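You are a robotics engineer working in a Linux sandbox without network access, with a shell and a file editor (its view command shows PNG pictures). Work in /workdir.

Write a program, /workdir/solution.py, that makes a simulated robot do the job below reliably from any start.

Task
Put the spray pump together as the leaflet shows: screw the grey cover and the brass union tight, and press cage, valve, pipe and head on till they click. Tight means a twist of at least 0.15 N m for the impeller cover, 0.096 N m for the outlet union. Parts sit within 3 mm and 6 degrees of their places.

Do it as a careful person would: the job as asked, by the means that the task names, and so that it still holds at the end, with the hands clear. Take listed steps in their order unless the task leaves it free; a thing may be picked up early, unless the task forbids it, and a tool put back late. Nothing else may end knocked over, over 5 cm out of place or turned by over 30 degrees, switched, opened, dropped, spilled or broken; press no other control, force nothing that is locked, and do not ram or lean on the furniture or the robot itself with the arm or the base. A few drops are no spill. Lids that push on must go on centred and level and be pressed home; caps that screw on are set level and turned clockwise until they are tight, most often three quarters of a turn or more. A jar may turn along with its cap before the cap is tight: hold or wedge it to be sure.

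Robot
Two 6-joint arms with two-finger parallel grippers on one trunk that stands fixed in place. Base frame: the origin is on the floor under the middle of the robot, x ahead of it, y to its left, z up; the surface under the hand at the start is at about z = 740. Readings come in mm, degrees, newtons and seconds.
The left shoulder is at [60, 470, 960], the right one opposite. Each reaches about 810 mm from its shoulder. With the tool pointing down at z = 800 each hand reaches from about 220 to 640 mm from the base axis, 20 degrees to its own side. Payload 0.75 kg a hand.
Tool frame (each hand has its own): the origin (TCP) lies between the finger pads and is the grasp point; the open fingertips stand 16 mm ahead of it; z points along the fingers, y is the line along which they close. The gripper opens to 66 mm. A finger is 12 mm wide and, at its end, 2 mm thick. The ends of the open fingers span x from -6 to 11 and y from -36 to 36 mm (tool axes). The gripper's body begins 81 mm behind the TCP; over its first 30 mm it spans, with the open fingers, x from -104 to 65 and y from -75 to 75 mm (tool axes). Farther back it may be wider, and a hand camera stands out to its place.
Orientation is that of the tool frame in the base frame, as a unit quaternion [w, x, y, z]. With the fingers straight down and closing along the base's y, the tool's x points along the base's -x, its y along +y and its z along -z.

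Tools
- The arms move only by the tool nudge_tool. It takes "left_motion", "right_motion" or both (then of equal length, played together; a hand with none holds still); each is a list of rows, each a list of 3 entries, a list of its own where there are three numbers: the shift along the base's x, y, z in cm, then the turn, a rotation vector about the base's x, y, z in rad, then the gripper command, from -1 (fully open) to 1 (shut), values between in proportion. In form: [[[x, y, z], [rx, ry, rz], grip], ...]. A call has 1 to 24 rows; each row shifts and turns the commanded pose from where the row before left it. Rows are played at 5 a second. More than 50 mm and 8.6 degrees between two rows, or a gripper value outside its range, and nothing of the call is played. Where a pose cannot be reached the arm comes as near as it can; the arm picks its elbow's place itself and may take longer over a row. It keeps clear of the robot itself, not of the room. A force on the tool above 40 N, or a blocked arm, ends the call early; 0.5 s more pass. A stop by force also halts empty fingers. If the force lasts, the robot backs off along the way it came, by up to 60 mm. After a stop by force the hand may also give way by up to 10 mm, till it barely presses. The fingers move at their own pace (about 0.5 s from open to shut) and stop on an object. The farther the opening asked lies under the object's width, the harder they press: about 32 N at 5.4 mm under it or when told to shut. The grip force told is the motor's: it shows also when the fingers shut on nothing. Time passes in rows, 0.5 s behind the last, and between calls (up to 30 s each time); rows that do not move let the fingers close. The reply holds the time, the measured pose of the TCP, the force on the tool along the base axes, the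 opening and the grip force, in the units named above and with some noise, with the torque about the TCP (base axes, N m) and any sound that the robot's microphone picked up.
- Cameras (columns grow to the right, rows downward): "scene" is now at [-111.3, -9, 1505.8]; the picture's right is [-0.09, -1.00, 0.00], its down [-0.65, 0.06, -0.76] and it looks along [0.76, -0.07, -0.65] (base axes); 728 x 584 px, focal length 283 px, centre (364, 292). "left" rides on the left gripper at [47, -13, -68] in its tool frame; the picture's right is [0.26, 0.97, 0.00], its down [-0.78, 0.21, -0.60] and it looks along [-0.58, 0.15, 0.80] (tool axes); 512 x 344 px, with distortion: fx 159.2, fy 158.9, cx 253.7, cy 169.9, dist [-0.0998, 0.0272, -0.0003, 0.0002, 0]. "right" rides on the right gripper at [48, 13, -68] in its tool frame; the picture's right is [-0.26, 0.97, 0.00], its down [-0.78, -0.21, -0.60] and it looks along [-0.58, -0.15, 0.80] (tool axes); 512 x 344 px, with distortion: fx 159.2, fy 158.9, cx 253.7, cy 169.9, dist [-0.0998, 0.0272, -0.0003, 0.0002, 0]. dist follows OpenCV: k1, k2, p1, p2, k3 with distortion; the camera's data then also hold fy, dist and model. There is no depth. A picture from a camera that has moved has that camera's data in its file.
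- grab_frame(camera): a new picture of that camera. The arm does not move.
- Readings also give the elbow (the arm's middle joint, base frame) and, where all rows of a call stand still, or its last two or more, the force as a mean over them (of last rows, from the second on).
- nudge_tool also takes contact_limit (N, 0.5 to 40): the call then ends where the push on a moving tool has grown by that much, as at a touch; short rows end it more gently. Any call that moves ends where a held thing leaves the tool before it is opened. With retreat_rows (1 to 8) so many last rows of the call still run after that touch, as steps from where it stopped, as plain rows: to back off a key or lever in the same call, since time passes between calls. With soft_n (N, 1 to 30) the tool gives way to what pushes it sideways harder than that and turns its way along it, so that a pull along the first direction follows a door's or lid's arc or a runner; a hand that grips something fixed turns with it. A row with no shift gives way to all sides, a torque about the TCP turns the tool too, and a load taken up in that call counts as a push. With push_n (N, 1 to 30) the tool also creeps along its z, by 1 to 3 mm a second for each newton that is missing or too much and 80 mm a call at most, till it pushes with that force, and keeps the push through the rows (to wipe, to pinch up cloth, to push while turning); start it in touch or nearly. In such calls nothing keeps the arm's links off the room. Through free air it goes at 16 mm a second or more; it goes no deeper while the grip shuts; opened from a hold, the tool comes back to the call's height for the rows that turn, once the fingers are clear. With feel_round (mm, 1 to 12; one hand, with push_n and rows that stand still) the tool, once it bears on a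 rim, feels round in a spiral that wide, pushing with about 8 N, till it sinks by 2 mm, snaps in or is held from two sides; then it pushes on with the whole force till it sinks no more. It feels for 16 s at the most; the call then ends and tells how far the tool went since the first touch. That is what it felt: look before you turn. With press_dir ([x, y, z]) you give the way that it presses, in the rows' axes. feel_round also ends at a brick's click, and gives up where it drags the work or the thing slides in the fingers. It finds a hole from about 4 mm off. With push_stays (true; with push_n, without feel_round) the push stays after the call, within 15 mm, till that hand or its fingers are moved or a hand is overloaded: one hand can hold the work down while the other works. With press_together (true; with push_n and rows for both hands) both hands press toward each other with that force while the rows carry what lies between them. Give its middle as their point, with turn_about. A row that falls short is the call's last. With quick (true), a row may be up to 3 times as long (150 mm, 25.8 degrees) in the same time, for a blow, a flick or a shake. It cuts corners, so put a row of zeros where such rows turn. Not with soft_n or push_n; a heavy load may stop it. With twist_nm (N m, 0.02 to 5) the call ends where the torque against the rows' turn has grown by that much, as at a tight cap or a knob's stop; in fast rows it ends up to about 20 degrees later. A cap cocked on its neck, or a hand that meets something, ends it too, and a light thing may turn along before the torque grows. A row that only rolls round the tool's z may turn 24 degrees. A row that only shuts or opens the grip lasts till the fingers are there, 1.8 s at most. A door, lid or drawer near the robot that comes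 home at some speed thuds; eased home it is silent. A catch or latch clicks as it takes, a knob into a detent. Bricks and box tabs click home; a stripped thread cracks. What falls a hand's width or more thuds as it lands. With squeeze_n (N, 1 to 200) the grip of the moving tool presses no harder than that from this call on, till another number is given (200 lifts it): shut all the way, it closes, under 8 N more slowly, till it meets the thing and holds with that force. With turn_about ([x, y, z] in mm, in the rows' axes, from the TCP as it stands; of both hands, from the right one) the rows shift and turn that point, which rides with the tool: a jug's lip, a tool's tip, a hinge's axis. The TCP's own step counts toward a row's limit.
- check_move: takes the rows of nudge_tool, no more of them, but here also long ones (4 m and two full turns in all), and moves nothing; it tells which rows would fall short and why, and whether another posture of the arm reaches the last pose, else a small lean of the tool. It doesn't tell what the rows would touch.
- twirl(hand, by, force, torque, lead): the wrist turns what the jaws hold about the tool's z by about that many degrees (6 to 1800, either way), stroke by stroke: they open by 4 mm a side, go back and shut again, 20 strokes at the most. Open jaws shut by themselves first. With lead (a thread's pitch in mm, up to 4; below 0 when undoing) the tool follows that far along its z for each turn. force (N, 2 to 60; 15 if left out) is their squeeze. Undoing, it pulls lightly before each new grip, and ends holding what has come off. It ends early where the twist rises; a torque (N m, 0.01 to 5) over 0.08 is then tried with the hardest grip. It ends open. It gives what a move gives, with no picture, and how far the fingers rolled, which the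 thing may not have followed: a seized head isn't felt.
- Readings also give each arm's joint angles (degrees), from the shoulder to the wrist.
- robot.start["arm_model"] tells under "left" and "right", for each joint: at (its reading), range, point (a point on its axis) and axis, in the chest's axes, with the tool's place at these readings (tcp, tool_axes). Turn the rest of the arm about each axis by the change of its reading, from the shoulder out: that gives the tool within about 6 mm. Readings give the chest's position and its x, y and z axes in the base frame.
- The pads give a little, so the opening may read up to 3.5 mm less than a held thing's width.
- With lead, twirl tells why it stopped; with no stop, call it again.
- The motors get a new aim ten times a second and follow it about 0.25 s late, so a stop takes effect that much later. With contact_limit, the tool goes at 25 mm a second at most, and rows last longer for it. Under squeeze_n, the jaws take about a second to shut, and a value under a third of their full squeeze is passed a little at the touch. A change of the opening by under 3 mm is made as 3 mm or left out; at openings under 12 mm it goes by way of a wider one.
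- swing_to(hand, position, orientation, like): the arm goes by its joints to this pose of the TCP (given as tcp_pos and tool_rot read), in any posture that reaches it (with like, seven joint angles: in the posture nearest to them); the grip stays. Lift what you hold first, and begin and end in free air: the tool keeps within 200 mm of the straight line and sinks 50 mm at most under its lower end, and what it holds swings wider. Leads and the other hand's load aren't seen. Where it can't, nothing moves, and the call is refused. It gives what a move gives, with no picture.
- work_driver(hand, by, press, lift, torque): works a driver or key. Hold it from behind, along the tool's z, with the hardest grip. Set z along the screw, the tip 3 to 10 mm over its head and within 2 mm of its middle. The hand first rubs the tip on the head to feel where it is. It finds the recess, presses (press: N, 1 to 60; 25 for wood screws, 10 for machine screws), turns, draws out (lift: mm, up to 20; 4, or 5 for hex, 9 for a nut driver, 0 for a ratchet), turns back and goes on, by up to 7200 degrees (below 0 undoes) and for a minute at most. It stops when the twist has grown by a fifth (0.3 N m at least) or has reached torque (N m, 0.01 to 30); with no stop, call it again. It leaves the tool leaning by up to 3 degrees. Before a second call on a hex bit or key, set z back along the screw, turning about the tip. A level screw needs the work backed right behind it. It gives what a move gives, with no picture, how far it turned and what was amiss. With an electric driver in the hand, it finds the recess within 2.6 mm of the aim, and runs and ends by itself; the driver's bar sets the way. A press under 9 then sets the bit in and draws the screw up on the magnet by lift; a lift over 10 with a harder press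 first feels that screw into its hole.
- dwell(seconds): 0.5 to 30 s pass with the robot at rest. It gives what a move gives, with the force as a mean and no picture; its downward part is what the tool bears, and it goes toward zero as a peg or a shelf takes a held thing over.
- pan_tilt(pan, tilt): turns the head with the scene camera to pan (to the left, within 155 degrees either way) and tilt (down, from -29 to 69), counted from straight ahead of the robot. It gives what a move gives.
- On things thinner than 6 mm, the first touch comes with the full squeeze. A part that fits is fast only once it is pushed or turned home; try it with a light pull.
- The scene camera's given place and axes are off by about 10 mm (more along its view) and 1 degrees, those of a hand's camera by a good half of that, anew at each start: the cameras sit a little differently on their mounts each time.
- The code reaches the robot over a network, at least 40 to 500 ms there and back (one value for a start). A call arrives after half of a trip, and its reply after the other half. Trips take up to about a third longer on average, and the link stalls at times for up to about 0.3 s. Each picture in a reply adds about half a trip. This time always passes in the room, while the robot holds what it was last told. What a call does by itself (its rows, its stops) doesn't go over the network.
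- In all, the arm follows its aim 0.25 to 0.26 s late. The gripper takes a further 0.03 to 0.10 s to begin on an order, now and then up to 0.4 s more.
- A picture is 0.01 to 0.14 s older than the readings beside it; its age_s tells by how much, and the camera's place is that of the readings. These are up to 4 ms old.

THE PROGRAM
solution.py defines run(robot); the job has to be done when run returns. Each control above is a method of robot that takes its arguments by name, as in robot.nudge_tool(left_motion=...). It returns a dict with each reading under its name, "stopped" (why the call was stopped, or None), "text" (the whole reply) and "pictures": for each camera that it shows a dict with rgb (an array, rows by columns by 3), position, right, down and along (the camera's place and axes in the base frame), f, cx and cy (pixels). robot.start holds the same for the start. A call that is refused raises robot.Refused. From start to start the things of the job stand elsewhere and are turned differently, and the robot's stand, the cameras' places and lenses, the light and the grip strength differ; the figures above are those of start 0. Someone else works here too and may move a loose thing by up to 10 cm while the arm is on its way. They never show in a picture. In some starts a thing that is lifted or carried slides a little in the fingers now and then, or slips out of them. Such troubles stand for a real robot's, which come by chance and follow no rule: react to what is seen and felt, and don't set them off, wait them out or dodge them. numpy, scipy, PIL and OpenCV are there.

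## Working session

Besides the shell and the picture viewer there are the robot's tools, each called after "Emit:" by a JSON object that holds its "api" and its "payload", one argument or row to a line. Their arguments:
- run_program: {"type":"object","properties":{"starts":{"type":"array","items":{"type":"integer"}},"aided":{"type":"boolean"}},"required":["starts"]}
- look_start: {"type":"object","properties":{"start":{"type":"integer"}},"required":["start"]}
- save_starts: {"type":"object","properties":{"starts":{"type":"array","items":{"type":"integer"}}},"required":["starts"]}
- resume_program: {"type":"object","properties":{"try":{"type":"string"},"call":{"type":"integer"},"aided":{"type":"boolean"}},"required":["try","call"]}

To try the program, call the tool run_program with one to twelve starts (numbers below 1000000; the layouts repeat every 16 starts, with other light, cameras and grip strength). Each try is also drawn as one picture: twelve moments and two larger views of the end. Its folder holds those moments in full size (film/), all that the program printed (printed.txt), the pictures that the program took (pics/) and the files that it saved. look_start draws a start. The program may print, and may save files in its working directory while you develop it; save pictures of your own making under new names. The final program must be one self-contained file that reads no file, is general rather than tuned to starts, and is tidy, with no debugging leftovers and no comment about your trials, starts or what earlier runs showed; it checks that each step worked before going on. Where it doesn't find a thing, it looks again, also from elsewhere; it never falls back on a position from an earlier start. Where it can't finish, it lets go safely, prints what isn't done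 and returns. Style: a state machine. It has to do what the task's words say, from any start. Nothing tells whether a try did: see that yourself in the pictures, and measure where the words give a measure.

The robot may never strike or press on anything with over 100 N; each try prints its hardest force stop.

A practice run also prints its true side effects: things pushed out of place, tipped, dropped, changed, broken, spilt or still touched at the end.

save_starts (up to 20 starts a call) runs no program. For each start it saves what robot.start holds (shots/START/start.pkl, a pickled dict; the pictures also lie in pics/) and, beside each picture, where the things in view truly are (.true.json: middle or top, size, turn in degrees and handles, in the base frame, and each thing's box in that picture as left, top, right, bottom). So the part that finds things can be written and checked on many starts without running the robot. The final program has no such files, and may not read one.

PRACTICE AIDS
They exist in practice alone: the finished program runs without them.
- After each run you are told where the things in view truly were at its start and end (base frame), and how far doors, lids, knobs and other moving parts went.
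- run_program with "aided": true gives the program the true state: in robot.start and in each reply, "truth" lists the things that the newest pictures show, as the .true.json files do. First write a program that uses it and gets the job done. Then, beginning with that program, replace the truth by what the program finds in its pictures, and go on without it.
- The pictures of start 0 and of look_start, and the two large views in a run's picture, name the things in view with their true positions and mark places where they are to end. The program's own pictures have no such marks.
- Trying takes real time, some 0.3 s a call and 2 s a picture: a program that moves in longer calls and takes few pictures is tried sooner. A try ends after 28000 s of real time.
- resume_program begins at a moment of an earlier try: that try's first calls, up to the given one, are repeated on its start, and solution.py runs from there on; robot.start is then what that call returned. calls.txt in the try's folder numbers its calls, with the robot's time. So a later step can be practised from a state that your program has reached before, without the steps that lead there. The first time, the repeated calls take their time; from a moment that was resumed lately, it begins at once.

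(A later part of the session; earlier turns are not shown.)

```bash
cd /workdir; cat src/c_shapes.py src/d_sight.py
```

```text
# ------------------------------------------------------------------ shapes

class Solid:
    """An outline of (radius, height) corners, swept round an upright axis or round a rectangle."""

    HALO = 25

    def __init__(self, outline, x=0.0, half=(0.0, 0.0), sharp=True):
        self.outline, self.sharp = np.array(outline, float), sharp
        self.foot, self.half = np.array([x, 0.0, 0.0]), np.array(half, float)
        (_, self.low), (self.radius, self.high) = self.outline.min(0), self.outline.max(0)
        self.middle = self.foot + UP * (self.low + self.high) / 2
        self.bound = math.hypot(self.radius + norm(half), (self.high - self.low) / 2)
        filled = np.zeros((int((self.high - self.low + 2 * self.HALO) * 4), int((self.radius + self.HALO) * 4)), np.uint8)
        cv2.fillPoly(filled, [np.round((self.outline - [0, self.low - self.HALO]) * 4).astype(np.int32)], 1)
        outside, inside = (cv2.distanceTransform(image, cv2.DIST_L2, 5) for image in (1 - filled, filled))
        self.section = (outside - inside) / 4
        centres, outward = self.ring(16)
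        self.rims = np.array([centres + outward * r + UP * z for r, z in self.outline if r > 0])

    def distance(self, points):
        """How far points lie outside the solid, as far as its halo."""
        beyond = np.maximum(np.abs(points[..., :2] - self.foot[:2]) - self.half, 0)
        rows = np.clip((points[..., 2] - self.low + self.HALO) * 4 + 0.5, 0, self.section.shape[0] - 1).astype(int)
        columns = np.minimum(np.hypot(beyond[..., 0], beyond[..., 1]) * 4 + 0.5, self.section.shape[1] - 1).astype(int)
        return self.section[rows, columns]

    def hides(self, points, eye):
        """Which of the points the solid hides from the eye."""
        rays = unit(eye - points)
        nearest = ((self.middle - points) * rays).sum(1)
        close = (np.linalg.norm(points + rays * nearest[:, None] - self.middle, axis=1) < self.bound) & (nearest > -self.bound)
        steps = np.maximum(nearest[close, None] - self.bound, 0.7) + np.arange(0, 2 * self.bound, 1.2)
        close[close] = (self.distance(points[close, None] + rays[close, None] * steps[..., None]) < -0.4).any(1)
        return close

    def ring(self, count):
        """Centres and outward directions all round the sweep."""
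        angles = (np.arange(count) + 0.5) * 2 * np.pi / count
        outward = np.c_[np.cos(angles), np.sin(angles), np.zeros(count)]
        centres = np.sign(outward) * [*self.half, 0]
        if self.half.any():
            along = np.linspace(-0.9, 0.9, 12)[:, None]
            for k, sign in ((0, -1), (0, 1), (1, -1), (1, 1)):
                side = np.eye(3)[k] * sign + 0 * along
                outward = np.vstack([outward, side])
                centres = np.vstack([centres, side * self.half[k] + along * np.eye(3)[1 - k] * self.half[1 - k]])
        return centres + self.foot, outward

    def edges(self, eye):
        """Points, tangents, outward directions and weights of the contours (1) and creases (0.4) that face the eye."""
        following = np.roll(self.outline, -1, 0)
        runs = unit(following - self.outline)
        normals = np.c_[runs[:, 1], -runs[:, 0]]
        cores = {(i * self.half[0], j * self.half[1], 0) for i in (-1, 1) for j in (-1, 1)}
        found = []
        for k, ((r, z), (r_next, z_next)) in enumerate(zip(self.outline, following)):
            if r == 0:
                continue
            centres, outward = self.ring(16 if r < 8 else 24 if r < 13 else 44)
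            points = centres + outward * r + UP * z
            rays = unit(eye - points)
            rays = np.c_[(rays * outward).sum(1), rays[:, 2]]
            before, after = rays @ normals[k - 1], rays @ normals[k]
            bend = runs[k - 1, 0] * runs[k, 1] - runs[k - 1, 1] * runs[k, 0]
            level = max(abs(normals[k - 1, 1]), abs(normals[k, 1])) > 0.95
            crease = (np.minimum(before, after) > 0.15) & (abs(bend) > (0.5 if level else 0.8))
            away = normals[k - 1] + normals[k]
            found.append((points, np.cross(UP, outward), outward * away[0] + UP * away[1],
                          np.where((before * after < 0) & (bend > 0), 1.0, 0.4 * crease)))
            if z_next - z < 2.5 or r_next == 0:
                continue
            along = np.linspace(0.12, 0.88, max(2, int((z_next - z) / 2.5)))[:, None]
            for core in np.array(list(cores)):
                seen_from = eye - core - self.foot
                cosine = (r - normals[k, 1] / normals[k, 0] * (seen_from[2] - z)) / (norm(seen_from[:2]) + 1e-9)
                for sign in (-1, 1) if abs(cosine) < 1 else ():
                    side = rot_z(heading_of(seen_from) + sign * math.degrees(math.acos(cosine)))[:, 0]
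                    run = side * (r_next - r) + UP * (z_next - z)
                    found.append((core + self.foot + side * r + UP * z + along * run, unit(run) + 0 * along,
                                  side + 0 * along, np.full(len(along), float((side * core >= 0).all()))))
        return [np.concatenate(column) for column in zip(*found)]


def turned(*corners, **options):
    """A solid without a bore, from the corners of its side."""
    return Solid([(0, corners[0][1]), *corners, (0, corners[-1][1])], **options)


def tube(bore, radius, low, high, **options):
    return Solid([(bore, low), (radius, low), (radius, high), (bore, high)], **options)


class Finger:
    """The straight edges and the hull of one finger, in the tool's frame."""

    EDGES = np.array([[(-1.6, 0.09, 16.41), (-26.79, 7.11, -53.28), (-1, -1, 0)],
                      [(7.69, 1.91, 17.66), (17.79, 23.22, -31.63), (1, 1, 0)],
                      [(7.92, 0.19, 16.77), (-1.6, 0.09, 16.41), (0, -1, 1)]])
    BLADE = np.array([(7.9, 0.1, 16.8), (-1.6, 0.1, 16.4), (7.7, 1.9, 17.7), (-1.8, 1.9, 17.3), (17.8, 23.2, -31.6),
                      (15.6, 7.0, -35.1), (-26.8, 7.1, -53.3), (-19.0, 23.2, -31.6), (-26.8, 27.0, -53.3)])
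    ROOT = np.array([(x, y, z) for y in (7.5, 29.0) for x, z in ((16, -33), (25, -42), (25, -56), (18, -71), (-22, -71), (-27, -53))])

    def __init__(self, side, gap):
        self.mirror, self.shift = np.array([1, side, 1]), np.array([0, side * gap / 2, 0])
        self.hulls = [hull * self.mirror + self.shift for hull in (self.BLADE, self.ROOT)]
        self.sharp = True

    def edges(self, eye):
        found = []
        for (start, end, outward), count in zip(self.EDGES * self.mirror, (24, 24, 4)):
            along = np.linspace(0.06, 0.94, count)[:, None]
            found.append((self.shift + start + along * (end - start), unit(end - start) + 0 * along, outward + 0 * along, np.ones(count)))
        return [np.concatenate(column) for column in zip(*found)]


@functools.lru_cache(maxsize=64)
def hand_points(gap):
    """Points all over the hand's surface, in the tool's frame: first those of the fingers, then those of its body."""
    ribs = [(0, 5), (1, 6), (2, 4), (3, 7), (4, 8)]
    along = np.linspace(0, 1, 10)[:, None] ** 1.5
    blade = np.concatenate([Finger.BLADE[a] * (1 - along) + Finger.BLADE[b] * along for a, b in ribs] + [Finger.ROOT])
    fingers = np.concatenate([(blade + [0, gap / 2, 0]) * [1, side, 1] for side in (-1, 1)])
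    boxes = [((30, 65), (-34, 34), (-90, -62)), ((-104, -30), (-32, 32), (-125, -85)), ((-30, 30), (-75, 75), (-110, -80))]
    grids = [np.meshgrid(np.linspace(*x, 4), np.linspace(*y, 6), z) for x, y, z in boxes]
    return fingers, np.concatenate([np.stack(grid, -1).reshape(-1, 3) for grid in grids])


NECK, OUTLET = -21.7, 43.4
SHAPES = {
    "body": [tube(16.4, 19.4, 48, 62.5, x=NECK), tube(6.5, 11.8, 6.5, 55, x=OUTLET),
             turned((13.2, 5.1), (13.2, 9), half=(50.6, 22.7)),
             turned((11.2, 6.5), (11.2, 50.9), x=NECK, half=(17.75, 17.75)),
             turned((2, 6.5), (2, 48), x=20, half=(14, 5.2))],
    "impeller": [turned((7.7, 0), (7.7, 24.6)), turned((15.1, 24.4), (15.1, 24.9)),
                 turned((14, 24.9), (13, 31.8), sharp=False), turned((4.2, 31.8), (4.2, 49.3), (3.7, 50))],
    "seal": [tube(19.9, 25.7, 0.6, 1.9)],
    "cover": [turned((26.2, 0), (26.2, 11.5), (8.7, 11.5), (8.7, 39.4))],
    "blue ring": [tube(9.3, 20.7, 0, 12.9)],
    "white ring": [tube(9.6, 21.0, 0, 11.2)],
    "cage": [Solid([(0, 0), (24.8, 0), (24.8, 30.1), (0, 32)])],
    "union": [turned((5.2, 0), (6.2, 9), (12.5, 9), (12.5, 21.3), (5.8, 21.3), (5.8, 31.2), (5.2, 34))],
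    "valve": [Solid([(0, 12), (7.2, 12), (7.2, 0), (10.5, 0), (10.5, 16), (10.6, 16), (10.6, 21.2), (10.5, 28),
                     (5.3, 28), (5.3, 38.4), (4.3, 40), (0, 40)])],
    "pipe": [turned((8.5, 0), (8.5, 56), (4.4, 56), (4.4, 66.2), (3.5, 68))],
    "head": [Solid([(0, 12), (5.8, 12), (5.8, 0), (8.1, 0), (8.1, 21), (18.9, 21), (18.9, 28.7), (13, 30), (0, 30)])],
}

# A part's colour, its log brightness against the wood, and the tilts at which it comes to rest.
Look = namedtuple("Look", "tint shade rests")
LOOKS = {"body": Look("grey", -1.1, (0,)), "impeller": Look("grey", 0.0, (0, 74)), "seal": Look("red", -0.3, (0,)),
         "cover": Look("grey", 0.0, (0, 122)), "blue ring": Look("blue", -0.7, (0,)), "white ring": Look("grey", 0.3, (0,)),
         "cage": Look("grey", -1.0, (0, 90, 180)), "union": Look("yellow", -0.6, (90,)), "valve": Look("teal", -0.3, (0, 90)),
         "pipe": Look("grey", 0.1, (0, 90)), "head": Look("yellow", -0.1, (0, 62, 180))}


# ------------------------------------------------------------------ pictures

# Colours as log(red / green) and log(blue / green), taken against those of the table's wood.
TINTS = {"grey": (-0.17, 0.27), "red": (0.7, 0.05), "blue": (-0.8, 0.95), "teal": (-0.85, 0.28), "yellow": (0.05, -1.05)}
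SCATTER = np.random.default_rng(0).normal(size=(2400, 6))


def sample(image, pixels):
    flat = np.clip(pixels, -9, 2000).reshape(-1, pixels.shape[-2], 2).astype(np.float32)
    return cv2.remap(image, flat, None, cv2.INTER_LINEAR).reshape(*pixels.shape[:-1], *image.shape[2:])


def grown(mask, by):
    return cv2.dilate(mask, cv2.getStructuringElement(cv2.MORPH_ELLIPSE, (2 * by + 1, 2 * by + 1)))


def window(image, corner, shape):
    """A part of an image, with zeros where it reaches beyond the image."""
    move = np.array([[1, 0, -corner[0]], [0, 1, -corner[1]]], float)
    return cv2.warpAffine(image, move, (int(shape[1]), int(shape[0])), flags=cv2.INTER_NEAREST)


class Picture:
    """A hand camera's picture, with the means to lay shapes over it. Shapes are posed in the camera's frame."""

    def __init__(self, shot):
        self.focal = np.array([shot["f"], shot.get("fy", shot["f"])])
        self.centre = np.array([shot["cx"], shot["cy"]]) - 0.5
        self.lens = np.array(shot.get("dist", np.zeros(5)))
        self.rgb = cv2.GaussianBlur(shot["rgb"].astype(np.float32), (0, 0), 0.7)
        logs = np.log(self.rgb + 18)
        self.tones = np.dstack([np.sqrt(self.rgb.mean(2) + 18) / 5.5, 1.5 * (logs[..., 0] - logs[..., 1]),
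                                1.5 * (logs[..., 2] - logs[..., 1])])
        soft = cv2.GaussianBlur(self.tones, (0, 0), 1.0)
        self.slopes = cv2.Sobel(soft, -1, 1, 0) / 4, cv2.Sobel(soft, -1, 0, 1) / 4
        self.free = np.pad(np.ones(np.array(self.rgb.shape[:2]) - 4, np.float32), 2)
        self.table, self.colour, self.light, self.stains = None, None, None, {}

    def pixels(self, points):
        depth = np.maximum(points[..., 2], 1e-3)
        x, y = np.clip(points[..., 0] / depth, -3, 3), np.clip(points[..., 1] / depth, -3, 3)
        k1, k2, p1, p2, _ = self.lens
        r = x * x + y * y
        gain = 1 + k1 * r + k2 * r * r
        return np.stack([x * gain + 2 * p1 * x * y + p2 * (r + 2 * x * x),
                         y * gain + p1 * (r + 2 * y * y) + 2 * p2 * x * y], -1) * self.focal + self.centre

    def rays(self, pixels):
        K = np.array([[self.focal[0], 0, self.centre[0]], [0, self.focal[1], self.centre[1]], [0, 0, 1]])
        flat = cv2.undistortPoints(np.array(pixels, float).reshape(-1, 1, 2), K, self.lens)[:, 0]
        return unit(np.c_[flat, np.ones(len(flat))])

    def blank(self, hulls):
        """Leaves out the parts of the picture that convex hulls cover."""
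        covered = np.zeros(self.free.shape, np.uint8)
        for hull in hulls:
            flat = np.clip(hull[:, :2] / np.maximum(hull[:, 2:], 2), -30, 30).astype(np.float32)
            corners = cv2.convexHull(flat)[:, 0]
            rim = np.concatenate([np.linspace(a, b, 40) for a, b in zip(corners, np.roll(corners, -1, 0))])
            cv2.fillPoly(covered, [np.round(self.pixels(np.c_[rim, np.ones(len(rim))])).astype(np.int32)], 1)
        self.free[grown(covered, 2) > 0] = 0

    def balance(self, camera):
        """Marks where the picture shows the work area, and takes its colours against the wood there."""
        height, width = self.free.shape
        grid = np.stack(np.meshgrid(np.arange(1.5, width, 4), np.arange(1.5, height, 4)), -1)
        rays = (self.rays(grid) @ camera[:3, :3].T).reshape(*grid.shape[:2], 3)
        spots = camera[:2, 3] + rays[..., :2] * (BOARD - camera[2, 3]) / np.minimum(rays[..., 2:], -1e-3)
        inside = ((spots > WORK_AREA[0]) & (spots < WORK_AREA[1])).all(-1).astype(np.uint8)
        self.table = cv2.resize(inside, (width, height), interpolation=cv2.INTER_NEAREST) * self.free > 0
        logs = np.log(cv2.GaussianBlur(self.rgb, (0, 0), 0.7) + 3)
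        self.colour, self.light = logs[..., [0, 2]] - logs[..., [1]], logs.mean(2)
        colours = self.colour[self.table if self.table.sum() > 2000 else self.free > 0][::7]
        woody = (np.abs(colours - [0.25, -0.4]) < [0.15, 0.25]).all(1)
        self.colour -= np.median(colours[woody] if woody.sum() > 100 else colours, 0)
        woody = ((np.abs(self.colour - [0.06, -0.12]) < [0.14, 0.22]).all(2) * self.free)[..., None]
        self.colour -= cv2.blur(self.colour * woody, (41, 41)) / (cv2.blur(woody, (41, 41))[..., None] + 0.1)

    def stain(self, tint):
        """How much each pixel has of a tint, from 0 to 1."""
        if tint not in self.stains:
            own = np.array(TINTS[tint], np.float32)
            share = self.colour @ own / (own @ own)
            astray = np.linalg.norm(self.colour - np.clip(share, 0, 1 + norm(own))[..., None] * own, axis=2) / norm(own)
            self.stains[tint] = np.clip((share - 0.2) / 0.4, 0, 1) * np.clip((0.6 - astray) / 0.25, 0, 1)
        return self.stains[tint]

    def silhouette(self, solids, M, margin=6):
        """The mask of solids at pose M in a window round them, and that window's upper left pixel."""
        rims = [np.clip(self.pixels(apply(M, solid.rims)), -300, 800) for solid in solids]
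        every = np.concatenate([rim.reshape(-1, 2) for rim in rims])
        corner = np.floor(every.min(0)).astype(int) - margin
        mask = np.zeros((np.ceil(every.max(0)).astype(int) + margin + 1 - corner)[::-1], np.uint8)
        for solid, rim in zip(solids, rims):
            rim = np.round((rim - corner) * 4).astype(np.int32)
            for k in range(len(rim) - 1):
                cv2.fillConvexPoly(mask, cv2.convexHull(rim[k:k + 2].reshape(-1, 2)), 1, shift=2)
            if solid.outline[0, 0] > 0:
                low, high = (cv2.fillConvexPoly(np.zeros_like(mask), cv2.convexHull(end), 1, shift=2) for end in rim[[0, -1]])
                mask[(low & high) > 0] = 0
        return mask, corner

    def slide(self, stain, solids, M, box):
        """Slides a silhouette about a box of pixels: how well it covers the stain at best, and the shift for that."""
        mask, corner = self.silhouette(solids, M)
        band = grown(mask, 5) - grown(mask, 1)
        size = np.array(mask.shape[::-1])
        reach = np.abs(box - size) // 2 + 5
        pattern = (mask / max(mask.sum(), 1) - band / max(band.sum(), 1)).astype(np.float32)
        scores = cv2.matchTemplate(window(stain, corner - reach, (size + 2 * reach)[::-1]), pattern, cv2.TM_CCORR)
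        _, best, _, where = cv2.minMaxLoc(scores)
        return best, where - reach

    def likeness(self, stain, solids, M):
        """How much of the stain a silhouette holds, how much lies round it, and how much lighter it is than that."""
        mask, corner = self.silhouette(solids, M)
        stain, free, light = (window(image, corner, mask.shape) for image in (stain, self.free, self.light))
        inside = (mask > 0) & (free > 0)
        band = (grown(mask, 6) > grown(mask, 2)) & (free > 0)
        if inside.sum() < 10 or band.sum() < 10:
            return 0.0, 0.0, 0.0
        return stain[inside].mean(), stain[band].mean(), np.median(light[inside]) - np.median(light[band])

    def outline(self, solids, M, others=()):
        """The visible edge points of solids at pose M: places, pixels, normals, their gain for a twist, weights."""
        eye = inverse(M)[:3, 3]
        points, tangents, outward, weights = (np.concatenate(c) for c in zip(*[s.edges(eye) for s in solids if s.sharp]))
        seen = apply(M, points)
        keep = np.nonzero((weights > 0) & (seen[:, 2] > 12) & (sample(self.free, self.pixels(seen)) > 0.99))[0]
        for screens, N in [(solids, M), *others]:
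            back = inverse(N)
            for screen in screens:
                if len(keep) and isinstance(screen, Solid):
                    keep = keep[~screen.hides(apply(back, seen[keep]), back[:3, 3])]
        pixels = self.pixels(seen[keep])
        gain = np.stack([(self.pixels(seen[keep] + 0.01 * axis) - pixels) / 0.01 for axis in M[:3, :3].T], -1)
        normals = unit(np.einsum("nij,nj->ni", gain, tangents[keep])[:, ::-1] * [1, -1])
        normals *= np.where(np.einsum("ni,nij,nj->n", normals, gain, outward[keep]) < 0, -1, 1)[:, None]
        gain = np.einsum("ni,nij->nj", normals, gain)
        return points[keep], pixels, normals, np.c_[gain, np.cross(points[keep], gain)], weights[keep]

    def profile(self, pixels, normals, reach):
        """Steps along the normals, how much the picture changes at each, and how clear an edge peaks there (0 to 1)."""
        steps = np.arange(-reach - 1, reach + 1.01, 0.5)
        across, along = normals[:, None], normals[:, None, ::-1] * [-1, 1]
        probes = pixels[:, None] + across * steps[:, None]
        change = sum(sample(self.tones, probes + 0.6 * across + k * along) - sample(self.tones, probes - 0.6 * across + k * along)
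                     for k in (-1, 0, 1)) / 3
        strength = np.linalg.norm(change, axis=2) * (sample(self.free, probes) > 0.99)
        before, at, after = strength[:, :-2], strength[:, 1:-1], strength[:, 2:]
        peaks = (at > before) & (at >= after) & (before > 0) & (after > 0)
        return steps, strength, np.pad(peaks * np.clip((at - 0.025) / 0.08, 0, 1), ((0, 0), (1, 1)))

    def match(self, pixels, normals, reach):
        """How far along each normal the picture's nearest clear edge lies, and how clear it is."""
        steps, strength, clear = self.profile(pixels, normals, reach)
        merit = (clear > 0) * np.minimum(strength, 0.35) ** 0.7 * np.exp(-0.5 * (steps / (0.6 * reach)) ** 2)
        rows, best = np.arange(len(pixels)), merit[:, 1:-1].argmax(1) + 1
        a, b, c = (strength[rows, best + k] for k in (-1, 0, 1))
        return np.where(clear[rows, best] > 0, steps[best] + 0.25 * (a - c) / np.minimum(a - 2 * b + c, -1e-6), 0), clear[rows, best]

    def search(self, solids, M, spread, others=()):
        """The twist within the spread whose shift lays the outline best on the picture's edges."""
        points, _, normals, gain, weights = self.outline(solids, M, others)
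        if len(points) < 8:
            return np.zeros(6)
        variances, axes = np.linalg.eigh(spread[:3, :3])
        axes = axes * np.sqrt(np.maximum(variances, 1e-9))
        counts = 3 * np.sqrt(((gain[:, :3] @ axes) ** 2).mean(0)) / 1.1
        counts = np.round(counts / max(1, (np.prod(2 * counts + 1) / 5000) ** (1 / 3))).astype(int)
        grid = np.stack(np.meshgrid(*[np.arange(-n, n + 1) * 3 / max(n, 1) for n in counts]), -1).reshape(-1, 3)
        grid = grid[np.linalg.norm(grid, axis=1) < 3.3]
        some = slice(None, None, max(1, len(points) // 90))
        pixels = self.pixels(apply(M, points[some] + (grid @ axes.T)[:, None]))
        slope = sum(sample(self.slopes[k], pixels) * normals[some, k:k + 1] for k in (0, 1))
        edgy = np.where(sample(self.free, pixels) > 0.99, np.minimum(np.linalg.norm(slope, axis=2), 0.15) / 0.15, 0.25)
        merit = edgy @ weights[some] / weights[some].sum() - 0.01 * (grid ** 2).sum(1)
        return spread[:, :3] @ np.linalg.solve(spread[:3, :3], axes @ grid[merit.argmax()])

    def explore(self, solids, M, spread, others, twist):
        """The best of many twists about a first one, each rated by the edges that lie along the outline's normals."""
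        _, pixels, normals, gain, weights = self.outline(solids, M @ from_twist(twist), others)
        if len(pixels) < 8:
            return twist
        some = slice(None, None, max(1, len(pixels) // 70))
        steps, _, clear = self.profile(pixels[some], normals[some], 10)
        gain, weights, prior = gain[some], weights[some] / weights[some].sum(), np.linalg.inv(spread + 1e-9 * np.eye(6))
        cloud = np.linalg.cholesky(np.linalg.inv(prior / 1.4 ** 2 + gain.T @ (gain * weights[:, None]) / 2.0 ** 2)).T
        best = twist[None]
        for width, scatter, kept in ((1.3, 1.0, 30), (0.9, 0.3, 10), (0.7, 0.12, 1)):
            edgy = (clear[:, None] * np.exp(-0.5 * ((steps[:, None] - steps) / width) ** 2)).max(2)
            tries = np.vstack([best, np.resize(best, SCATTER.shape) + scatter * SCATTER @ cloud])
            at = np.clip(((tries - twist) @ gain.T - steps[0]) * 2 + 0.5, 0, len(steps) - 1).astype(int)
            merit = edgy[np.arange(len(gain)), at] @ weights - 0.012 * ((tries @ prior) * tries).sum(1)
            best = tries[np.argsort(-merit)[:kept]]
        return best[0]

    def fit(self, solids, M, spread, others=(), twist=None):
        """Fits solids that are believed at M, within a spread, to the picture's edges."""
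        if twist is None:
            twist = self.explore(solids, M, spread, others, self.search(solids, M, spread, others))
        prior = np.zeros((9, 9))
        prior[:6, :6] = np.linalg.inv(spread + 1e-9 * np.eye(6))
        prior[6:, 6:] = np.diag(1 / np.array([0.3, 0.15, 0.15]) ** 2)
        for reach in (2.5, 2, 2, 2):
            _, pixels, normals, gain, weights = self.outline(solids, M @ from_twist(twist), others)
            if len(pixels) < 8:
                return Fit(M, 0.0, 0.0, 0.0, np.zeros((6, 6)), np.zeros(6))
            offsets, clear = self.match(pixels, normals, reach)
            J, wanted, x = np.c_[gain, weights == 1, normals], offsets + gain @ twist, np.r_[twist, 0, 0, 0]
            for _ in range(4):
                trust = clear * weights / (1 + ((wanted - J @ x) / (0.3 * reach)) ** 2) ** 2 / 0.7 ** 2
                H, pull = J.T @ (J * trust[:, None]), J.T @ (trust * wanted)
                x = np.linalg.solve(H + prior, pull)
            twist = x[:6]
        blur = H[:6, 6:] @ np.linalg.inv((H + prior)[6:, 6:])
        agreement = (clear * (np.abs(wanted - J @ x) < 0.8)) @ weights / weights.sum()
        return Fit(M @ from_twist(twist), agreement, weights.sum(), math.sqrt(twist @ prior[:6, :6] @ twist),
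                   H[:6, :6] - blur @ H[6:, :6], pull[:6] - blur @ pull[6:])


Fit = namedtuple("Fit", "pose agreement size surprise information pull")
```

```bash
cd /workdir; cat src/e_world.py src/e_x_find.py
```

```text
# ------------------------------------------------------------------ what is where

def adjoint(T):
    """Takes a twist from the frame T to the frame that T is given in."""
    R = T[:3, :3]
    return np.block([[R, np.cross(T[:3, 3], R.T).T], [np.zeros((3, 3)), R]])


def doubt(shift, turn, axes=np.eye(3), about=(0, 0, 0)):
    """The covariance of a twist, from spreads in mm and degrees along and about axes through a point."""
    to_own = adjoint(pose(axes, about))
    return to_own @ np.diag(np.r_[np.broadcast_to(shift, 3), np.radians(np.broadcast_to(turn, 3))] ** 2) @ to_own.T


class Part:
    """A part of the pump. Its place is kept relative to its holder: an arm, the pump's body or the room (None)."""

    def __init__(self, name, slot):
        self.name, self.slot, self.solids = name, slot, SHAPES[name]
        self.height = max(solid.high for solid in self.solids)
        self.rims = np.concatenate([solid.rims.reshape(-1, 3) for solid in self.solids])
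        self.tint, self.shade, self.rests = LOOKS[name]
        self.holder, self.local = None, None
        self.found, self.guesses = False, []
        self.fastened = self.done = False

    @property
    def rides(self):
        """Whether the part has become one with the body."""
        return self.done and self.holder is not None

    @property
    def pose(self):
        return self.local if self.holder is None else self.holder.pose @ self.local

    @property
    def axis(self):
        return self.pose[:3, 2]

    def point(self, height, x=0.0):
        return apply(self.pose, [x, 0, height])

    @property
    def middle(self):
        return self.point(self.height / 2)

    @property
    def tilt(self):
        return angle_between(self.axis, UP)

    def distance(self, points, T):
        """How far points lie from the part when it is at pose T."""
        own = apply(inverse(T), points)
        return min(solid.distance(own).min() for solid in self.solids)

    def doubt(self, shift, turn, T):
        """The spread of the part at pose T along the room's axes and about its middle. The body stays level."""
        if self.name == "body":
            turn = np.minimum(turn, [0.5, 0.5, 180])
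        return doubt(shift, turn, T[:3, :3].T, UP * self.height / 2)


class World:
    """A Kalman filter over the arms' joint errors, the cameras' mounts and the places of the parts."""

    STEADY_ERROR = np.array([0.7, 0.7, 0.7, 1.5, 1.3, 3.0])
    PASSING_ERROR = np.array([0.07, 0.07, 0.09, 0.15, 0.15, 0.15])

    def __init__(self, robot):
        self.robot, readings = robot, dict(robot.start)
        self.arms = [Arm(robot, side, readings) for side in ("left", "right")]
        slots = (slice(k, k + 6) for k in itertools.count(0, 6))
        self.slots = {arm: (next(slots), next(slots), next(slots)) for arm in self.arms}
        self.parts = {name: Part(name, next(slots)) for name in SHAPES}
        self.body, self.size = self.parts["body"], next(slots).start
        self.cov = np.zeros((self.size, self.size))
        self.passing = {arm: np.zeros(6) for arm in self.arms}
        self.last_look = {arm: arm.q for arm in self.arms}
        for steady, passing, mount in self.slots.values():
            self.cov[steady, steady] = np.diag(self.STEADY_ERROR ** 2)
            self.cov[passing, passing] = np.diag(self.PASSING_ERROR ** 2)
            self.cov[mount, mount] = doubt([4, 4, 10], 0.45)

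    def known(self):
        """The parts that have a place, be it only the one where they were last."""
        return [part for part in self.parts.values() if part.local is not None]

    def missing(self):
        return [part for part in self.parts.values() if not part.found]

    def held(self, arm):
        return next((part for part in self.known() if part.holder is arm), None)

    # the filter

    def sensitivity(self, thing):
        """How the twist of a tool or a part, in its own frame, follows the filter's state."""
        J = np.zeros((6, self.size))
        if isinstance(thing, Arm):
            steady, passing, _ = self.slots[thing]
            per_degree = thing.jacobian(thing.q) * np.repeat([1000, 1], 3)[:, None] * math.radians(1)
            J[:, steady] = J[:, passing] = adjoint(pose(thing.pose[:3, :3].T)) @ per_degree
        elif thing is not None:
            J = adjoint(inverse(thing.local)) @ self.sensitivity(thing.holder)
            J[:, thing.slot] += np.eye(6)
        return J

    def as_seen(self, arm, thing):
        """A tool's or a part's pose in the camera's frame, and how its twist there follows the filter's state."""
        camera = adjoint(inverse(arm.mount)) @ self.sensitivity(arm)
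        camera[:, self.slots[arm][2]] += np.eye(6)
        M = inverse(arm.camera) @ thing.pose
        return M, self.sensitivity(thing) - adjoint(inverse(M)) @ camera

    def correct(self, J, information, pull):
        gain = self.cov @ J.T @ np.linalg.inv(np.eye(len(J)) + information @ J @ self.cov @ J.T)
        change = gain @ pull
        self.cov -= gain @ information @ J @ self.cov
        self.cov = (self.cov + self.cov.T) / 2
        for arm, (steady, passing, mount) in self.slots.items():
            arm.offset = arm.offset + change[steady] + change[passing]
            self.passing[arm] += change[passing]
            arm.mount = arm.mount @ from_twist(change[mount])
        for part in self.known():
            part.local = part.local @ from_twist(change[part.slot])

    def assume(self, part, point, direction, value, spread):
        """Takes in that a point of a part (or, for None, its axis) has about this value along a direction of its holder."""
        own = direction @ part.local[:3, :3]
        J = np.zeros((1, self.size))
        J[0, part.slot] = np.r_[0, 0, 0, np.cross(UP, own)] if point is None else np.r_[own, np.cross(point, own)]
        now = direction @ (part.local[:3, 2] if point is None else apply(part.local, point))
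        self.correct(J, np.eye(1) / spread ** 2, np.array([value - now]) / spread ** 2)

    def put(self, part, T, spread, holder=None):
        """Starts a part's estimate afresh."""
        part.holder, part.local = holder, T if holder is None else inverse(holder.pose) @ T
        part.found, part.guesses = True, []
        self.cov[part.slot] = self.cov[:, part.slot] = 0
        self.cov[part.slot, part.slot] = spread

    def loosen(self, part, shift, turn):
        """Allows that a part has moved by about so much along and about the room's axes."""
        self.cov[part.slot, part.slot] += part.doubt(shift, turn, part.pose)

    def hand_over(self, part, holder):
        local = part.pose if holder is None else inverse(holder.pose) @ part.pose
        F = np.eye(self.size)
        F[part.slot] = self.sensitivity(part) - adjoint(inverse(local)) @ self.sensitivity(holder)
        self.cov = F @ self.cov @ F.T
        part.holder, part.local = holder, local

    def forget(self, part):
        if part.holder is not None:
            self.hand_over(part, None)
        part.found, part.guesses = False, []

    def rest(self, part):
        """Takes in that a loose part rests on the table or a board, and that it stands or lies level if it nearly does."""
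        is_body = part is self.body
        if part.tilt < 8:
            for direction in np.eye(3)[:2]:
                self.assume(part, None, direction, 0, math.radians(0.2 if is_body else 2))
        elif abs(part.tilt - 90) < 8 and 90 in part.rests:
            self.assume(part, None, UP, 0, math.radians(4))
        lowest = np.zeros(3) if part.tilt < 8 else part.rims[(part.rims @ part.local[2, :3]).argmin()]
        floor, spread = (TABLE, 0.3) if is_body else (BOSS, 10) if part.name == "seal" else (TABLE + 5, 5)
        self.assume(part, lowest, UP, floor, spread)

    # pictures

    def snap(self, arm, blank=True):
        """Takes a picture. The passing part of the joints' errors fades with the way that the arm has come."""
        reply = self.robot.grab_frame(camera=arm.side)
        shot = reply["pictures"][arm.side]
        picture = Picture(shot)
        axes = Rotation.from_matrix(np.c_[shot["right"], shot["down"], shot["along"]]).as_matrix()
        arm.note(pose(axes, shot["position"]) @ inverse(arm.told_mount))
        arm.listen(reply)
        passing, kept = self.slots[arm][1], 0.9 * math.exp(-norm(arm.q - self.last_look[arm]) / 25)
        self.cov[passing] *= kept
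        self.cov[:, passing] *= kept
        self.cov[passing, passing] += np.diag(self.PASSING_ERROR ** 2) * (1 - kept ** 2)
        arm.offset = arm.offset - (1 - kept) * self.passing[arm]
        self.passing[arm] *= kept
        self.last_look[arm] = arm.q
        if blank:
            picture.blank([apply(inverse(arm.mount), hull) for side in (-1, 1) for hull in Finger(side, arm.gap).hulls])
            picture.balance(arm.camera)
        return picture

    def see_fingers(self, arm):
        """Finds how the camera sits on its mount from where the fingers show."""
        picture = self.snap(arm, blank=False)
        M, J = self.as_seen(arm, arm)
        fit = picture.fit([Finger(side, arm.gap) for side in (-1, 1)], M, J @ self.cov @ J.T)
        if fit.agreement > 0.7:
            self.correct(J, 0.3 * fit.information, 0.3 * fit.pull)
        return fit.agreement > 0.7

    def screens(self, arm, part):
        """The parts that may hide the given one, posed in the camera's frame."""
        to_camera = inverse(arm.camera)
        return [(other.solids, to_camera @ other.pose) for other in self.known() if other.found and other is not part]

    def rating(self, picture, part, fit):
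        """How well a fit shows the part: above 0.65 if its edges agree, or half agree and its colour is there."""
        if fit.size < 12 or fit.agreement < 0.33:
            return 0.0
        return fit.agreement + max(0.1, 0.5 * picture.likeness(picture.stain(part.tint), part.solids, fit.pose)[0])

    def see(self, arm, picture, part, doubted=False):
        """Improves the estimates with a part's outline, if the picture shows it where it is believed to be.

        A doubted part is taken to have shifted if it fits clearly better a little way off.
        """
        M, J = self.as_seen(arm, part)
        spread, screens = J @ self.cov @ J.T, self.screens(arm, part)
        fit = picture.fit(part.solids, M, spread, screens)
        if doubted and fit.agreement < 0.8:
            slip = part.doubt([3, 3, 0.3] if part is self.body and part.holder is None else 2.5, 6, part.pose)
            wider = picture.fit(part.solids, M, spread + slip, screens)
            if wider.agreement > max(0.62, fit.agreement + 0.16) and wider.size > max(20, 0.8 * fit.size):
                self.cov[part.slot, part.slot] += slip
                fit = wider
        good = fit.surprise < 5 and self.rating(picture, part, fit) > 0.65
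        if good:
            self.correct(J, fit.information, fit.pull)
        return good

    def adopt(self, arm, picture, part, T, holder=None):
        """Starts a part's estimate from a pose at which a picture shows it."""
        self.put(part, T, part.doubt(20 if holder is None else 3, 6, T), holder)
        M, J = self.as_seen(arm, part)
        fit = picture.fit(part.solids, M, part.doubt(2, 3, T), self.screens(arm, part), np.zeros(6))
        self.correct(J, fit.information, fit.pull)
        if holder is None:
            self.rest(part)

    def refind(self, arm, picture, part, poses, shift, turn):
        """Tries poses for a part that is not quite where it was believed, and keeps the best if it fits."""
        to_camera, screens = inverse(arm.camera), self.screens(arm, part)
        fits = [picture.fit(part.solids, to_camera @ T, part.doubt(shift, turn, T), screens) for T in poses]
        best = max(fits, key=lambda fit: self.rating(picture, part, fit) - 0.02 * fit.surprise)
        good = self.rating(picture, part, best) > 0.8
        if good:
            self.adopt(arm, picture, part, arm.camera @ best.pose, part.holder)
        return good

    def hunt(self, arm, picture, seen):
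        """Looks for the missing parts. A guess counts once a second picture bears it out."""
        borne_out, seen = [], list(seen)
        for part in self.missing():
            for first in part.guesses:
                second = judge(picture, arm.camera, part, first.pose, 5, 4)
                if min(first.merit, second.merit) > 0.8 and first.merit + second.merit > 2.1:
                    borne_out.append((first.merit + second.merit, part, inverse(arm.camera) @ second.pose))
        for _, part, M in sorted(borne_out, key=lambda entry: -entry[0]):
            T = arm.camera @ M
            core = apply(T, part.rims).mean(0, keepdims=True)
            if not part.found and all(norm(other.middle - core) > 14 and other.distance(core, other.pose) > 2 for other in seen):
                self.adopt(arm, picture, part, T)
                seen.append(part)
        for part in self.missing():
            fresh = spot(picture, arm.camera, part, seen)
            part.guesses = [guess for guess in fresh[:8] + part.guesses[:4] if guess.merit > 0.8]


# ------------------------------------------------------------------ finding loose parts

Guess = namedtuple("Guess", "merit pose")


def attitudes(part):
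    """The ways in which a loose part may be turned."""
    if part.name == "body":
        return [rot_z(yaw) for yaw in range(0, 360, 12)]
    tilts = (0, 20, 45, 90) if "ring" in part.name or part.name == "seal" else (0, 20, 40, 60, 75, 90, 110, 130, 155, 180)
    return [rot_z(heading) @ rot_y(tilt) for tilt in tilts
            for heading in np.linspace(0, 360, max(1, round(18 * math.sin(math.radians(tilt)))), endpoint=False)]


def oddness(part, R):
    """A handicap for a tilt at which the part needs something to lean on, and a smaller one for not being upright."""
    tilt = angle_between(R[:, 2], UP)
    return min(0.25, min(abs(tilt - rest) for rest in part.rests) / 160) + 0.1 * (abs(tilt - part.rests[0]) > 40)


def judge(picture, camera, part, T, shift, turn):
    """Fits a part, guessed at T, to a picture and rates the result by its edges, its colour and how it rests."""
    if part.name != "body" and angle_between(T[:3, 2], UP) < 5:
        turn = 2
    fit = picture.fit(part.solids, inverse(camera) @ T, part.doubt([shift, shift, max(shift, 4)], turn, T))
    if fit.size < 12:
        return Guess(0.0, T)
    inside, around, shade = picture.likeness(picture.stain(part.tint), part.solids, fit.pose)
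    T = camera @ fit.pose
    lowest = apply(T, part.rims)[:, 2].min()
    afloat = max(0, TABLE - 3 - lowest, lowest - 3 - (BOSS if part.name == "seal" else BOARD))
    merit = fit.agreement + inside - around - max(0, abs(shade - part.shade) - 0.45) - oddness(part, T[:3, :3]) - afloat / 25
    return Guess(merit, T)


def spot(picture, camera, part, taken=()):
    """Guesses at where a picture shows a loose part, the best first. The taken parts are accounted for already."""
    stain = picture.stain(part.tint) * picture.free
    eye, to_camera, half, guesses = camera[:3, 3], inverse(camera), UP * part.height / 2, []
    for other in taken:
        mask, corner = picture.silhouette(other.solids, to_camera @ other.pose)
        stain[window(grown(mask, 2), -corner, stain.shape) > 0] = 0
    blobs = cv2.morphologyEx(((stain > 0.5) & picture.table).astype(np.uint8), cv2.MORPH_OPEN, np.ones((2, 2), np.uint8))
    floors = {"body": [TABLE], "seal": [TABLE + 4, BOSS]}.get(part.name, [TABLE + 5])

    def resting(R, floor, pixel):
        ray = camera[:3, :3] @ picture.rays(pixel)[0]
        height = floor - ((part.rims - half) @ R[2]).min()
        return pose(R, eye + ray * (height - eye[2]) / min(ray[2], -0.05) - R @ half)

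    for *corner, width, height, area in cv2.connectedComponentsWithStats(grown(blobs, 1))[2][1:]:
        box = np.array([width, height])
        pixel = corner + box / 2
        M = to_camera @ resting(np.eye(3), BOARD, pixel)
        if area < 50 or M[2, 3] < 50 or not 0.2 < area / max(picture.silhouette(part.solids, M)[0].sum(), 1) < 6:
            continue
        rough, chosen = [], []
        for R, floor in itertools.product(attitudes(part), floors):
            cover, shift = picture.slide(stain, part.solids, to_camera @ resting(R, floor, pixel), box)
            rough.append(Guess(cover - oddness(part, R) / 2, resting(R, floor, pixel + shift)))
        upright = rough[:len(floors)] if part.rests[0] == 0 else []
        for merit, T in upright + sorted(rough, key=lambda guess: -guess.merit):
            if merit > 0.2 and len(chosen) < 8 and all(differ(part, T, U) for U in chosen):
                chosen.append(T)
        guesses += [judge(picture, camera, part, T, 2.5, 9) for T in chosen]
    return sorted(guesses, key=lambda guess: -guess.merit)


def differ(part, T, U):
    """Whether two poses of a part are not the same but for a small turn."""
    axis, half = 0 if part.name == "body" else 2, UP * part.height / 2
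    return angle_between(T[:3, axis], U[:3, axis]) > 17 or norm(apply(T, half) - apply(U, half)) > 12
```

```bash
cd /workdir; cat src/f_plan.py
```

```text
# ------------------------------------------------------------------ the pump as the leaflet shows it

# Where a part is taken, and its width there. Soft parts are held at set openings, tried in turn, and not by force.
# Some grips only serve to turn a part over.
Grip = namedtuple("Grip", "height width openings x seats", defaults=[(0,), 0.0, True])
GRIPS = {"body": [Grip(59.5, 38.4, x=NECK)],
         "impeller": [Grip(43, 8.4), Grip(10, 15.4, seats=False)],
         "seal": [Grip(1.0, 51, (50.0, 49.6, 50.3, 49.2))],
         "cover": [Grip(28, 17.4)],
         "blue ring": [Grip(8.5, 41.4, (39.6, 38.6, 37.5))],
         "white ring": [Grip(7.5, 42, (40.3, 39.3, 38))],
         "cage": [Grip(22, 49.6)],
         "union": [Grip(16, 25)],
         "valve": [Grip(20, 21.2)],
         "pipe": [Grip(44, 17)],
         "head": [Grip(25.5, 37.8), Grip(8, 15.6, seats=False)]}

# The steps in their order. A part goes on the body's axis at x, led by the part that it is "on". Its foot enters its
# seat at one height, stops by itself at the next and is home at the last. Fingertips can press on its shoulder.
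Seat = namedtuple("Seat", "x on entry stop home fixing shoulder")
Shoulder = namedtuple("Shoulder", "height opening")
SEATS = {"impeller": Seat(NECK, "body", 38.5, 16, 16, None, Shoulder(31, 15)),
         "seal": Seat(NECK, "body", 62.7, 52.2, 52.2, None, Shoulder(3, 44)),
         "cover": Seat(NECK, "body", 62.7, 60, 55.5, "screw", None),
         "blue ring": Seat(NECK, "cover", 95, 68, 68, None, Shoulder(13, 27)),
         "white ring": Seat(NECK, "cover", 95, 81.5, 81.5, None, Shoulder(11.3, 27)),
         "cage": Seat(NECK, "cover", 93, 69, 68, "click", Shoulder(31, 20)),
         "union": Seat(OUTLET, "body", 55, 53, 47, "screw", None),
         "valve": Seat(OUTLET, "union", 81, 78, 69, "click", Shoulder(28.4, 13)),
         "pipe": Seat(OUTLET, "valve", 109, 98, 97, "click", Shoulder(56, 12)),
         "head": Seat(OUTLET, "pipe", 165, 163, 153, "click", Shoulder(30, 16))}

# Where the fingertips go to turn a part, its width there, its turn till it is home, and the twist (N m) to end with,
# which leaves a margin for the wrist's own friction.
Thread = namedtuple("Thread", "height width turn twist")
THREADS = {"cover": Thread(3.5, 52.2, 725, 0.42), "union": Thread(13.5, 25, 1075, 0.3)}

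# For setting a part down to take it anew: the tilt at which it is let go and the one at which it then rests.
LANDINGS = {"impeller": [(74, 74)], "seal": [(0, 0), (45, 0)], "cover": [(0, 0), (45, 0)], "blue ring": [(0, 0), (45, 0)],
            "white ring": [(0, 0), (45, 0)], "cage": [(0, 0), (25, 0), (90, 90)], "union": [(90, 90)],
            "valve": [(0, 0), (12, 0), (90, 90)], "pipe": [(90, 90)], "head": [(0, 0), (65, 62), (84, 62)]}

# Where both arms reach the pump well: the place of the body's neck, and the body's heading.
BENCH, BENCH_HEADING = np.array([285.0, 22.0, TABLE]), -90


# ------------------------------------------------------------------ planning

PAD = np.array([3.0, 0.0, 12.0])
SIGHT = unit([-0.3, 0.0, 1.0])
RELEASE = 9.0
TOOL_TURNS = [(slant, tool_axes(spin, slant)) for slant in range(-170, 190, 10) for spin in range(0, 360, 15)]

# A way to take a part: the slant is the tool's angle to the part's axis. Unless it is direct, the part is set down again.
Hold = namedtuple("Hold", "cost arm grip slant tool direct", defaults=[True])
Setting = namedtuple("Setting", "cost tool")
NO_SETTING = Setting(math.inf, None)


def cheapest(options):
    return sorted(options, key=lambda option: option[0])


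class Planner:
    """Chooses poses and ways that the arms can reach without touching anything."""

    def __init__(self, world):
        self.world = world

    def obstacles(self, arm, *but):
        return [part for part in self.world.known() if part.holder is not arm and part not in but]

    def room(self, points, parts, floor=TABLE):
        """The least distance of points from the table, the wall, the robot's base plate and the given parts."""
        least = min((points[:, 2] - floor).min(), (points[:, 1] + 590).min(),
                    np.maximum(points[:, 0] - 200, points[:, 2] - 840).min())
        for part in parts:
            if np.linalg.norm(points - part.middle, axis=1).min() < part.height / 2 + (95 if part.name == "body" else 50):
                least = min(least, part.distance(points, part.pose))
        return min(least, Solid.HALO - 1)

    def hand_room(self, T, gap, parts, floor=TABLE):
        """The room that the fingers and, with a wider margin, the hand's body have at a pose."""
        fingers, body = hand_points(round(min(gap, FULL_GAP)))
        return min(self.room(apply(T, fingers), parts, floor), self.room(apply(T, body), parts, floor) - 6)

    def strain(self, arm, T):
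        """How ill a tool pose suits the arm: infinite beyond its reach, and high where the leaflet may stand."""
        q = arm.joints_for(T, margin=3)
        if q is None:
            return math.inf
        near_limit = np.maximum(0, 15 - np.minimum(q - JOINT_LOW, JOINT_HIGH - q)).sum()
        too_far = (apply(T, hand_points(FULL_GAP)[1]) @ [1, 0, -0.36]).max() + 0.36 * TABLE - 680
        return (max(0, 70 - q[2]) ** 2 / 100 + near_limit / 3 + abs(q[3]) / 60 + abs(q[5]) / 120 + max(0, 30 - q[4]) / 4
                + max(0, too_far) / 2)

    def way(self, arm, T):
        """Joint angles along a way to a pose, over whatever stands between."""
        goal, load, parts = arm.joints_for(T, margin=-2), self.world.held(arm), self.obstacles(arm)
        if goal is None:
            raise Trouble("a pose is out of reach")
        points = np.vstack([*hand_points(round(max(arm.gap, arm.opening))), *([apply(load.local, load.rims)] if load else [])])

        def room_at(q):
            return self.room(apply(arm.forward(q), points), parts, TABLE + 25)

        def raised(q, by):
            above = arm.joints_for(shifted(arm.forward(q), by * UP))
            return q - [0, by / 9, 0, 0, 0, 0] if above is None else above

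        at_ends, ways = [room_at(arm.q), room_at(goal)], []
        for first, last in ((0, 0), (40, 0), (0, 40), (40, 40), (90, 40), (40, 90), (90, 90), (150, 150), (220, 220)):
            corners = [arm.q, raised(arm.q, first), raised(goal, last), goal]
            path = [q for a, b in zip(corners, corners[1:]) if norm(b - a) > 0.01 for q in arm.joint_path(b, a)] or [goal]
            wanted = np.minimum(20, np.minimum(at_ends[0] - 1 + 4 * np.arange(len(path)), at_ends[1] - 1 + 4 * np.arange(len(path))[::-1]))
            ways.append(((wanted - [room_at(q) for q in path]).max(), path))
            if ways[-1][0] <= 0:
                break
        return cheapest(ways)[0][1]

    def views(self, arm, target, distance, count, slope=0):
        """Tool poses, with their costs, from which the hand camera has a point in clear sight from sides that differ."""
        found, chosen = [], []
        for turn, lean, roll in itertools.product((-40, 0, 40), (-15, 0, 15, 30, 45), (-70, 0, 70)):
            R = tool_axes(arm.bearing(target) + turn, lean, roll)
            T = pose(R, target - R @ (SIGHT * distance + arm.mount[:3, 3]))
            cost = self.strain(arm, T) + abs(angle_between(R @ SIGHT, -UP) - slope) / 15
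            if cost < math.inf and self.hand_room(T, FULL_GAP, self.obstacles(arm), TABLE + 25) > 12:
                found.append(Setting(cost, T))
        for _ in range(min(count, len(found))):
            chosen.append(min(found, key=lambda view: view.cost + sum(
                max(0, 40 - angle_between(view.tool[:3, :3] @ SIGHT, other.tool[:3, :3] @ SIGHT)) / 5 for other in chosen)))
        return chosen

    def holds(self, arm, part, at, failed=()):
        """The best way to take a part that is at a pose, for each grip and slant. Ways that failed are shunned."""
        tilt, others, best = angle_between(at[:3, 2], UP), self.obstacles(arm, part), {}
        frame = at[:3, :3] if part.name == "body" else turn_onto(UP, at[:3, 2]) @ rot_z(heading_of(at[:3, 2]) if tilt > 5 else 0)
        floor = min(apply(at, part.rims)[:, 2].min(), BOARD)
        for grip, (index, (slant, R)) in itertools.product(GRIPS[part.name], enumerate(TOOL_TURNS)):
            R, key = frame @ R, (grip, index if part.name == "body" else slant)
            if abs(R[2, 1]) > 0.35 or R[2, 2] > -0.45:
                continue
            T = pose(R, apply(at, [grip.x, 0, grip.height]) - R @ PAD)
            fingers = hand_points(round(grip.width) + 2)[0]
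            sunk = max(0, floor + 1 - apply(T, fingers)[:, 2].min())
            T = shifted(T, sunk * UP)
            before = shifted(T, 22 * unit(UP - R[:, 2]))
            cost = max(self.strain(arm, T), self.strain(arm, shifted(T, 35 * UP))) + 12 * abs(R[2, 1]) + sunk
            cost += sum(8 * math.exp(-np.degrees(norm(to_rotvec(R @ U[:3, :3].T))) / 40) for U in failed)
            if part.name == "body":
                cost += 6 * abs(R[:, 0] @ at[:3, 0]) + (slant / 11) ** 2
            if sunk > 5 or cost >= best.get(key, NO_SETTING).cost or part.distance(apply(T, fingers), at) < 0:
                continue
            room = min(self.hand_room(U, grip.width + 16, others, floor - 8) for U in (T, before))
            cost += max(0, 8 - room) + 3 * max(0, -room) + max(0, BOSS + 7 - apply(T, hand_points(FULL_GAP)[1])[:, 2].min()) / 2
            if room > -4 and self.hand_room(T, grip.width, [], floor) > 0 and cost < best.get(key, NO_SETTING).cost:
                best[key] = Hold(cost, arm, grip, slant, T)
        return list(best.values())

    def setting(self, arm, part, local, width, at):
        """The best tool pose that brings a part, held at local, to a pose; a round part may be spun about its axis."""
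        options, best, others = [], NO_SETTING, self.obstacles(arm, part)
        for spin in (0,) if part.name == "body" else range(0, 360, 10):
            T = at @ pose(rot_z(spin)) @ inverse(local)
            if T[2, 2] < -0.2:
                options.append(Setting(max(self.strain(arm, T), self.strain(arm, shifted(T, 45 * UP))), T))
        for cost, T in cheapest(options):
            if cost >= best.cost:
                break
            room = self.hand_room(T, width + RELEASE, others, TABLE - 1)
            if room > 0 and cost + max(0, 4 - room) < best.cost:
                best = Setting(cost + max(0, 4 - room), T)
        return best

    def seating(self, arm, part, local, width):
        """The best tool pose for letting a part go at its seat. One that is not fixed may drop the last bit."""
        seat, best = SEATS[part.name], NO_SETTING
        for drop in (0,) if seat.fixing else (1, 4, 7, 11, 15):
            height = (seat.stop if seat.fixing == "screw" else seat.home) + drop
            if drop / 2 < best.cost and height < seat.entry - 1:
                cost, T = self.setting(arm, part, local, width, pose(p=self.world.body.point(height, seat.x)))
                best = cheapest([best, Setting(cost + drop / 2, T)])[0]
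        return best

    def spare_spot(self, arm, part):
        """A free place on the table that an arm reaches well."""
        others = self.obstacles(arm, part)
        spots = [np.array([x, -arm.sign * y, TABLE]) for x in (330, 360, 390) for y in range(150, 400, 30)]
        return min(spots, key=lambda spot: norm(spot[:2] - [380, -arm.sign * 220]) + sum(
            3 * max(0, (150 if other.name == "body" else 100) - norm((other.middle - spot)[:2])) for other in others))

    def landings(self, arm, part):
        """Poses at which a part may be set down, each with the cost of going on from there."""
        if part.name == "body":
            turns = [(off, rot_z(BENCH_HEADING + off)) for off in range(-180, 180, 10)]
            return [Setting(abs(off) / 4 + 15 * (abs(off) > 20), pose(R, BENCH - R[:, 0] * NECK)) for off, R in turns]
        spot, found = self.spare_spot(arm, part), []

        def lying(tilt, heading):
            R = rot_z(heading) @ rot_y(tilt)
            return pose(R, spot - R[:, 2] * [1, 1, 0] * part.height / 2 - UP * (part.rims @ R[2]).min())

        for tilt, rest in LANDINGS[part.name]:
            for heading in range(0, 360, 30) if tilt else (0,):
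                onward = [hold.cost + self.slant_cost(part, hold) for hold in self.holds(arm, part, lying(rest, heading))]
                found.append(Setting(12 + min(onward, default=math.inf) + abs(tilt - rest) / 5, lying(tilt, heading)))
        return found

    @staticmethod
    def slant_cost(part, hold):
        """A slanted tool sees the seat less well, and presses less well."""
        if abs(hold.slant) > 70 or not hold.grip.seats:
            return math.inf
        presses = SEATS[part.name].fixing == "click"
        return (hold.slant / (12 if hold.slant > 0 else 14)) ** 2 + presses * max(0, abs(hold.slant) - 30) * 0.7

    def choose(self, part, failed):
        """How to take a part: so that it can go to its seat, or else so that it can be set down more handily."""
        holds = cheapest(hold for arm in self.world.arms for hold in self.holds(arm, part, part.pose, failed))
        best = Hold(math.inf, None, None, None, None)
        for hold in [] if part.name == "body" else cheapest(hold._replace(cost=hold.cost + self.slant_cost(part, hold)) for hold in holds):
            if hold.cost < best.cost:
                cost = hold.cost + self.seating(hold.arm, part, inverse(hold.tool) @ part.pose, hold.grip.width).cost
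                best = cheapest([best, hold._replace(cost=cost)])[0]
        for arm in self.world.arms:
            own = [hold for hold in holds if hold.arm is arm]
            for onward, at in cheapest(self.landings(arm, part)) if own and own[0].cost + 14 < best.cost else ():
                for hold in itertools.takewhile(lambda hold: hold.cost + onward < best.cost, own):
                    cost = hold.cost + onward + self.setting(arm, part, inverse(hold.tool) @ part.pose, hold.grip.width, at).cost
                    best = cheapest([best, hold._replace(cost=cost, direct=False)])[0]
        if best.arm is None:
            raise Trouble("there is no way to take it")
        return best

    def laying(self, arm, part, width):
        """The best tool pose for setting the held part down; failing that, it keeps its attitude."""
        spot, best = self.spare_spot(arm, part), NO_SETTING
        for onward, at in cheapest(self.landings(arm, part)):
            if onward < best.cost:
                cost, T = self.setting(arm, part, part.local, width, at)
                best = cheapest([best, Setting(onward + cost, T)])[0]
        if best.tool is None:
            turn = rot_z(arm.bearing(spot) - arm.bearing(part.middle))
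            return pose(turn, spot - turn @ part.middle) @ arm.pose
        return best.tool

    def from_above(self, arm, part, point, gap):
        """The best turn of a tool that points straight down with its fingertips at a point."""
        options = [pose(tool_axes(heading), point + TIPS * UP) for heading in range(0, 360, 15)]
        others = self.obstacles(arm, part)
        return min(options, key=lambda T: self.strain(arm, T) + max(0, 8 - self.hand_room(T, gap, others)))[:3, :3]
```

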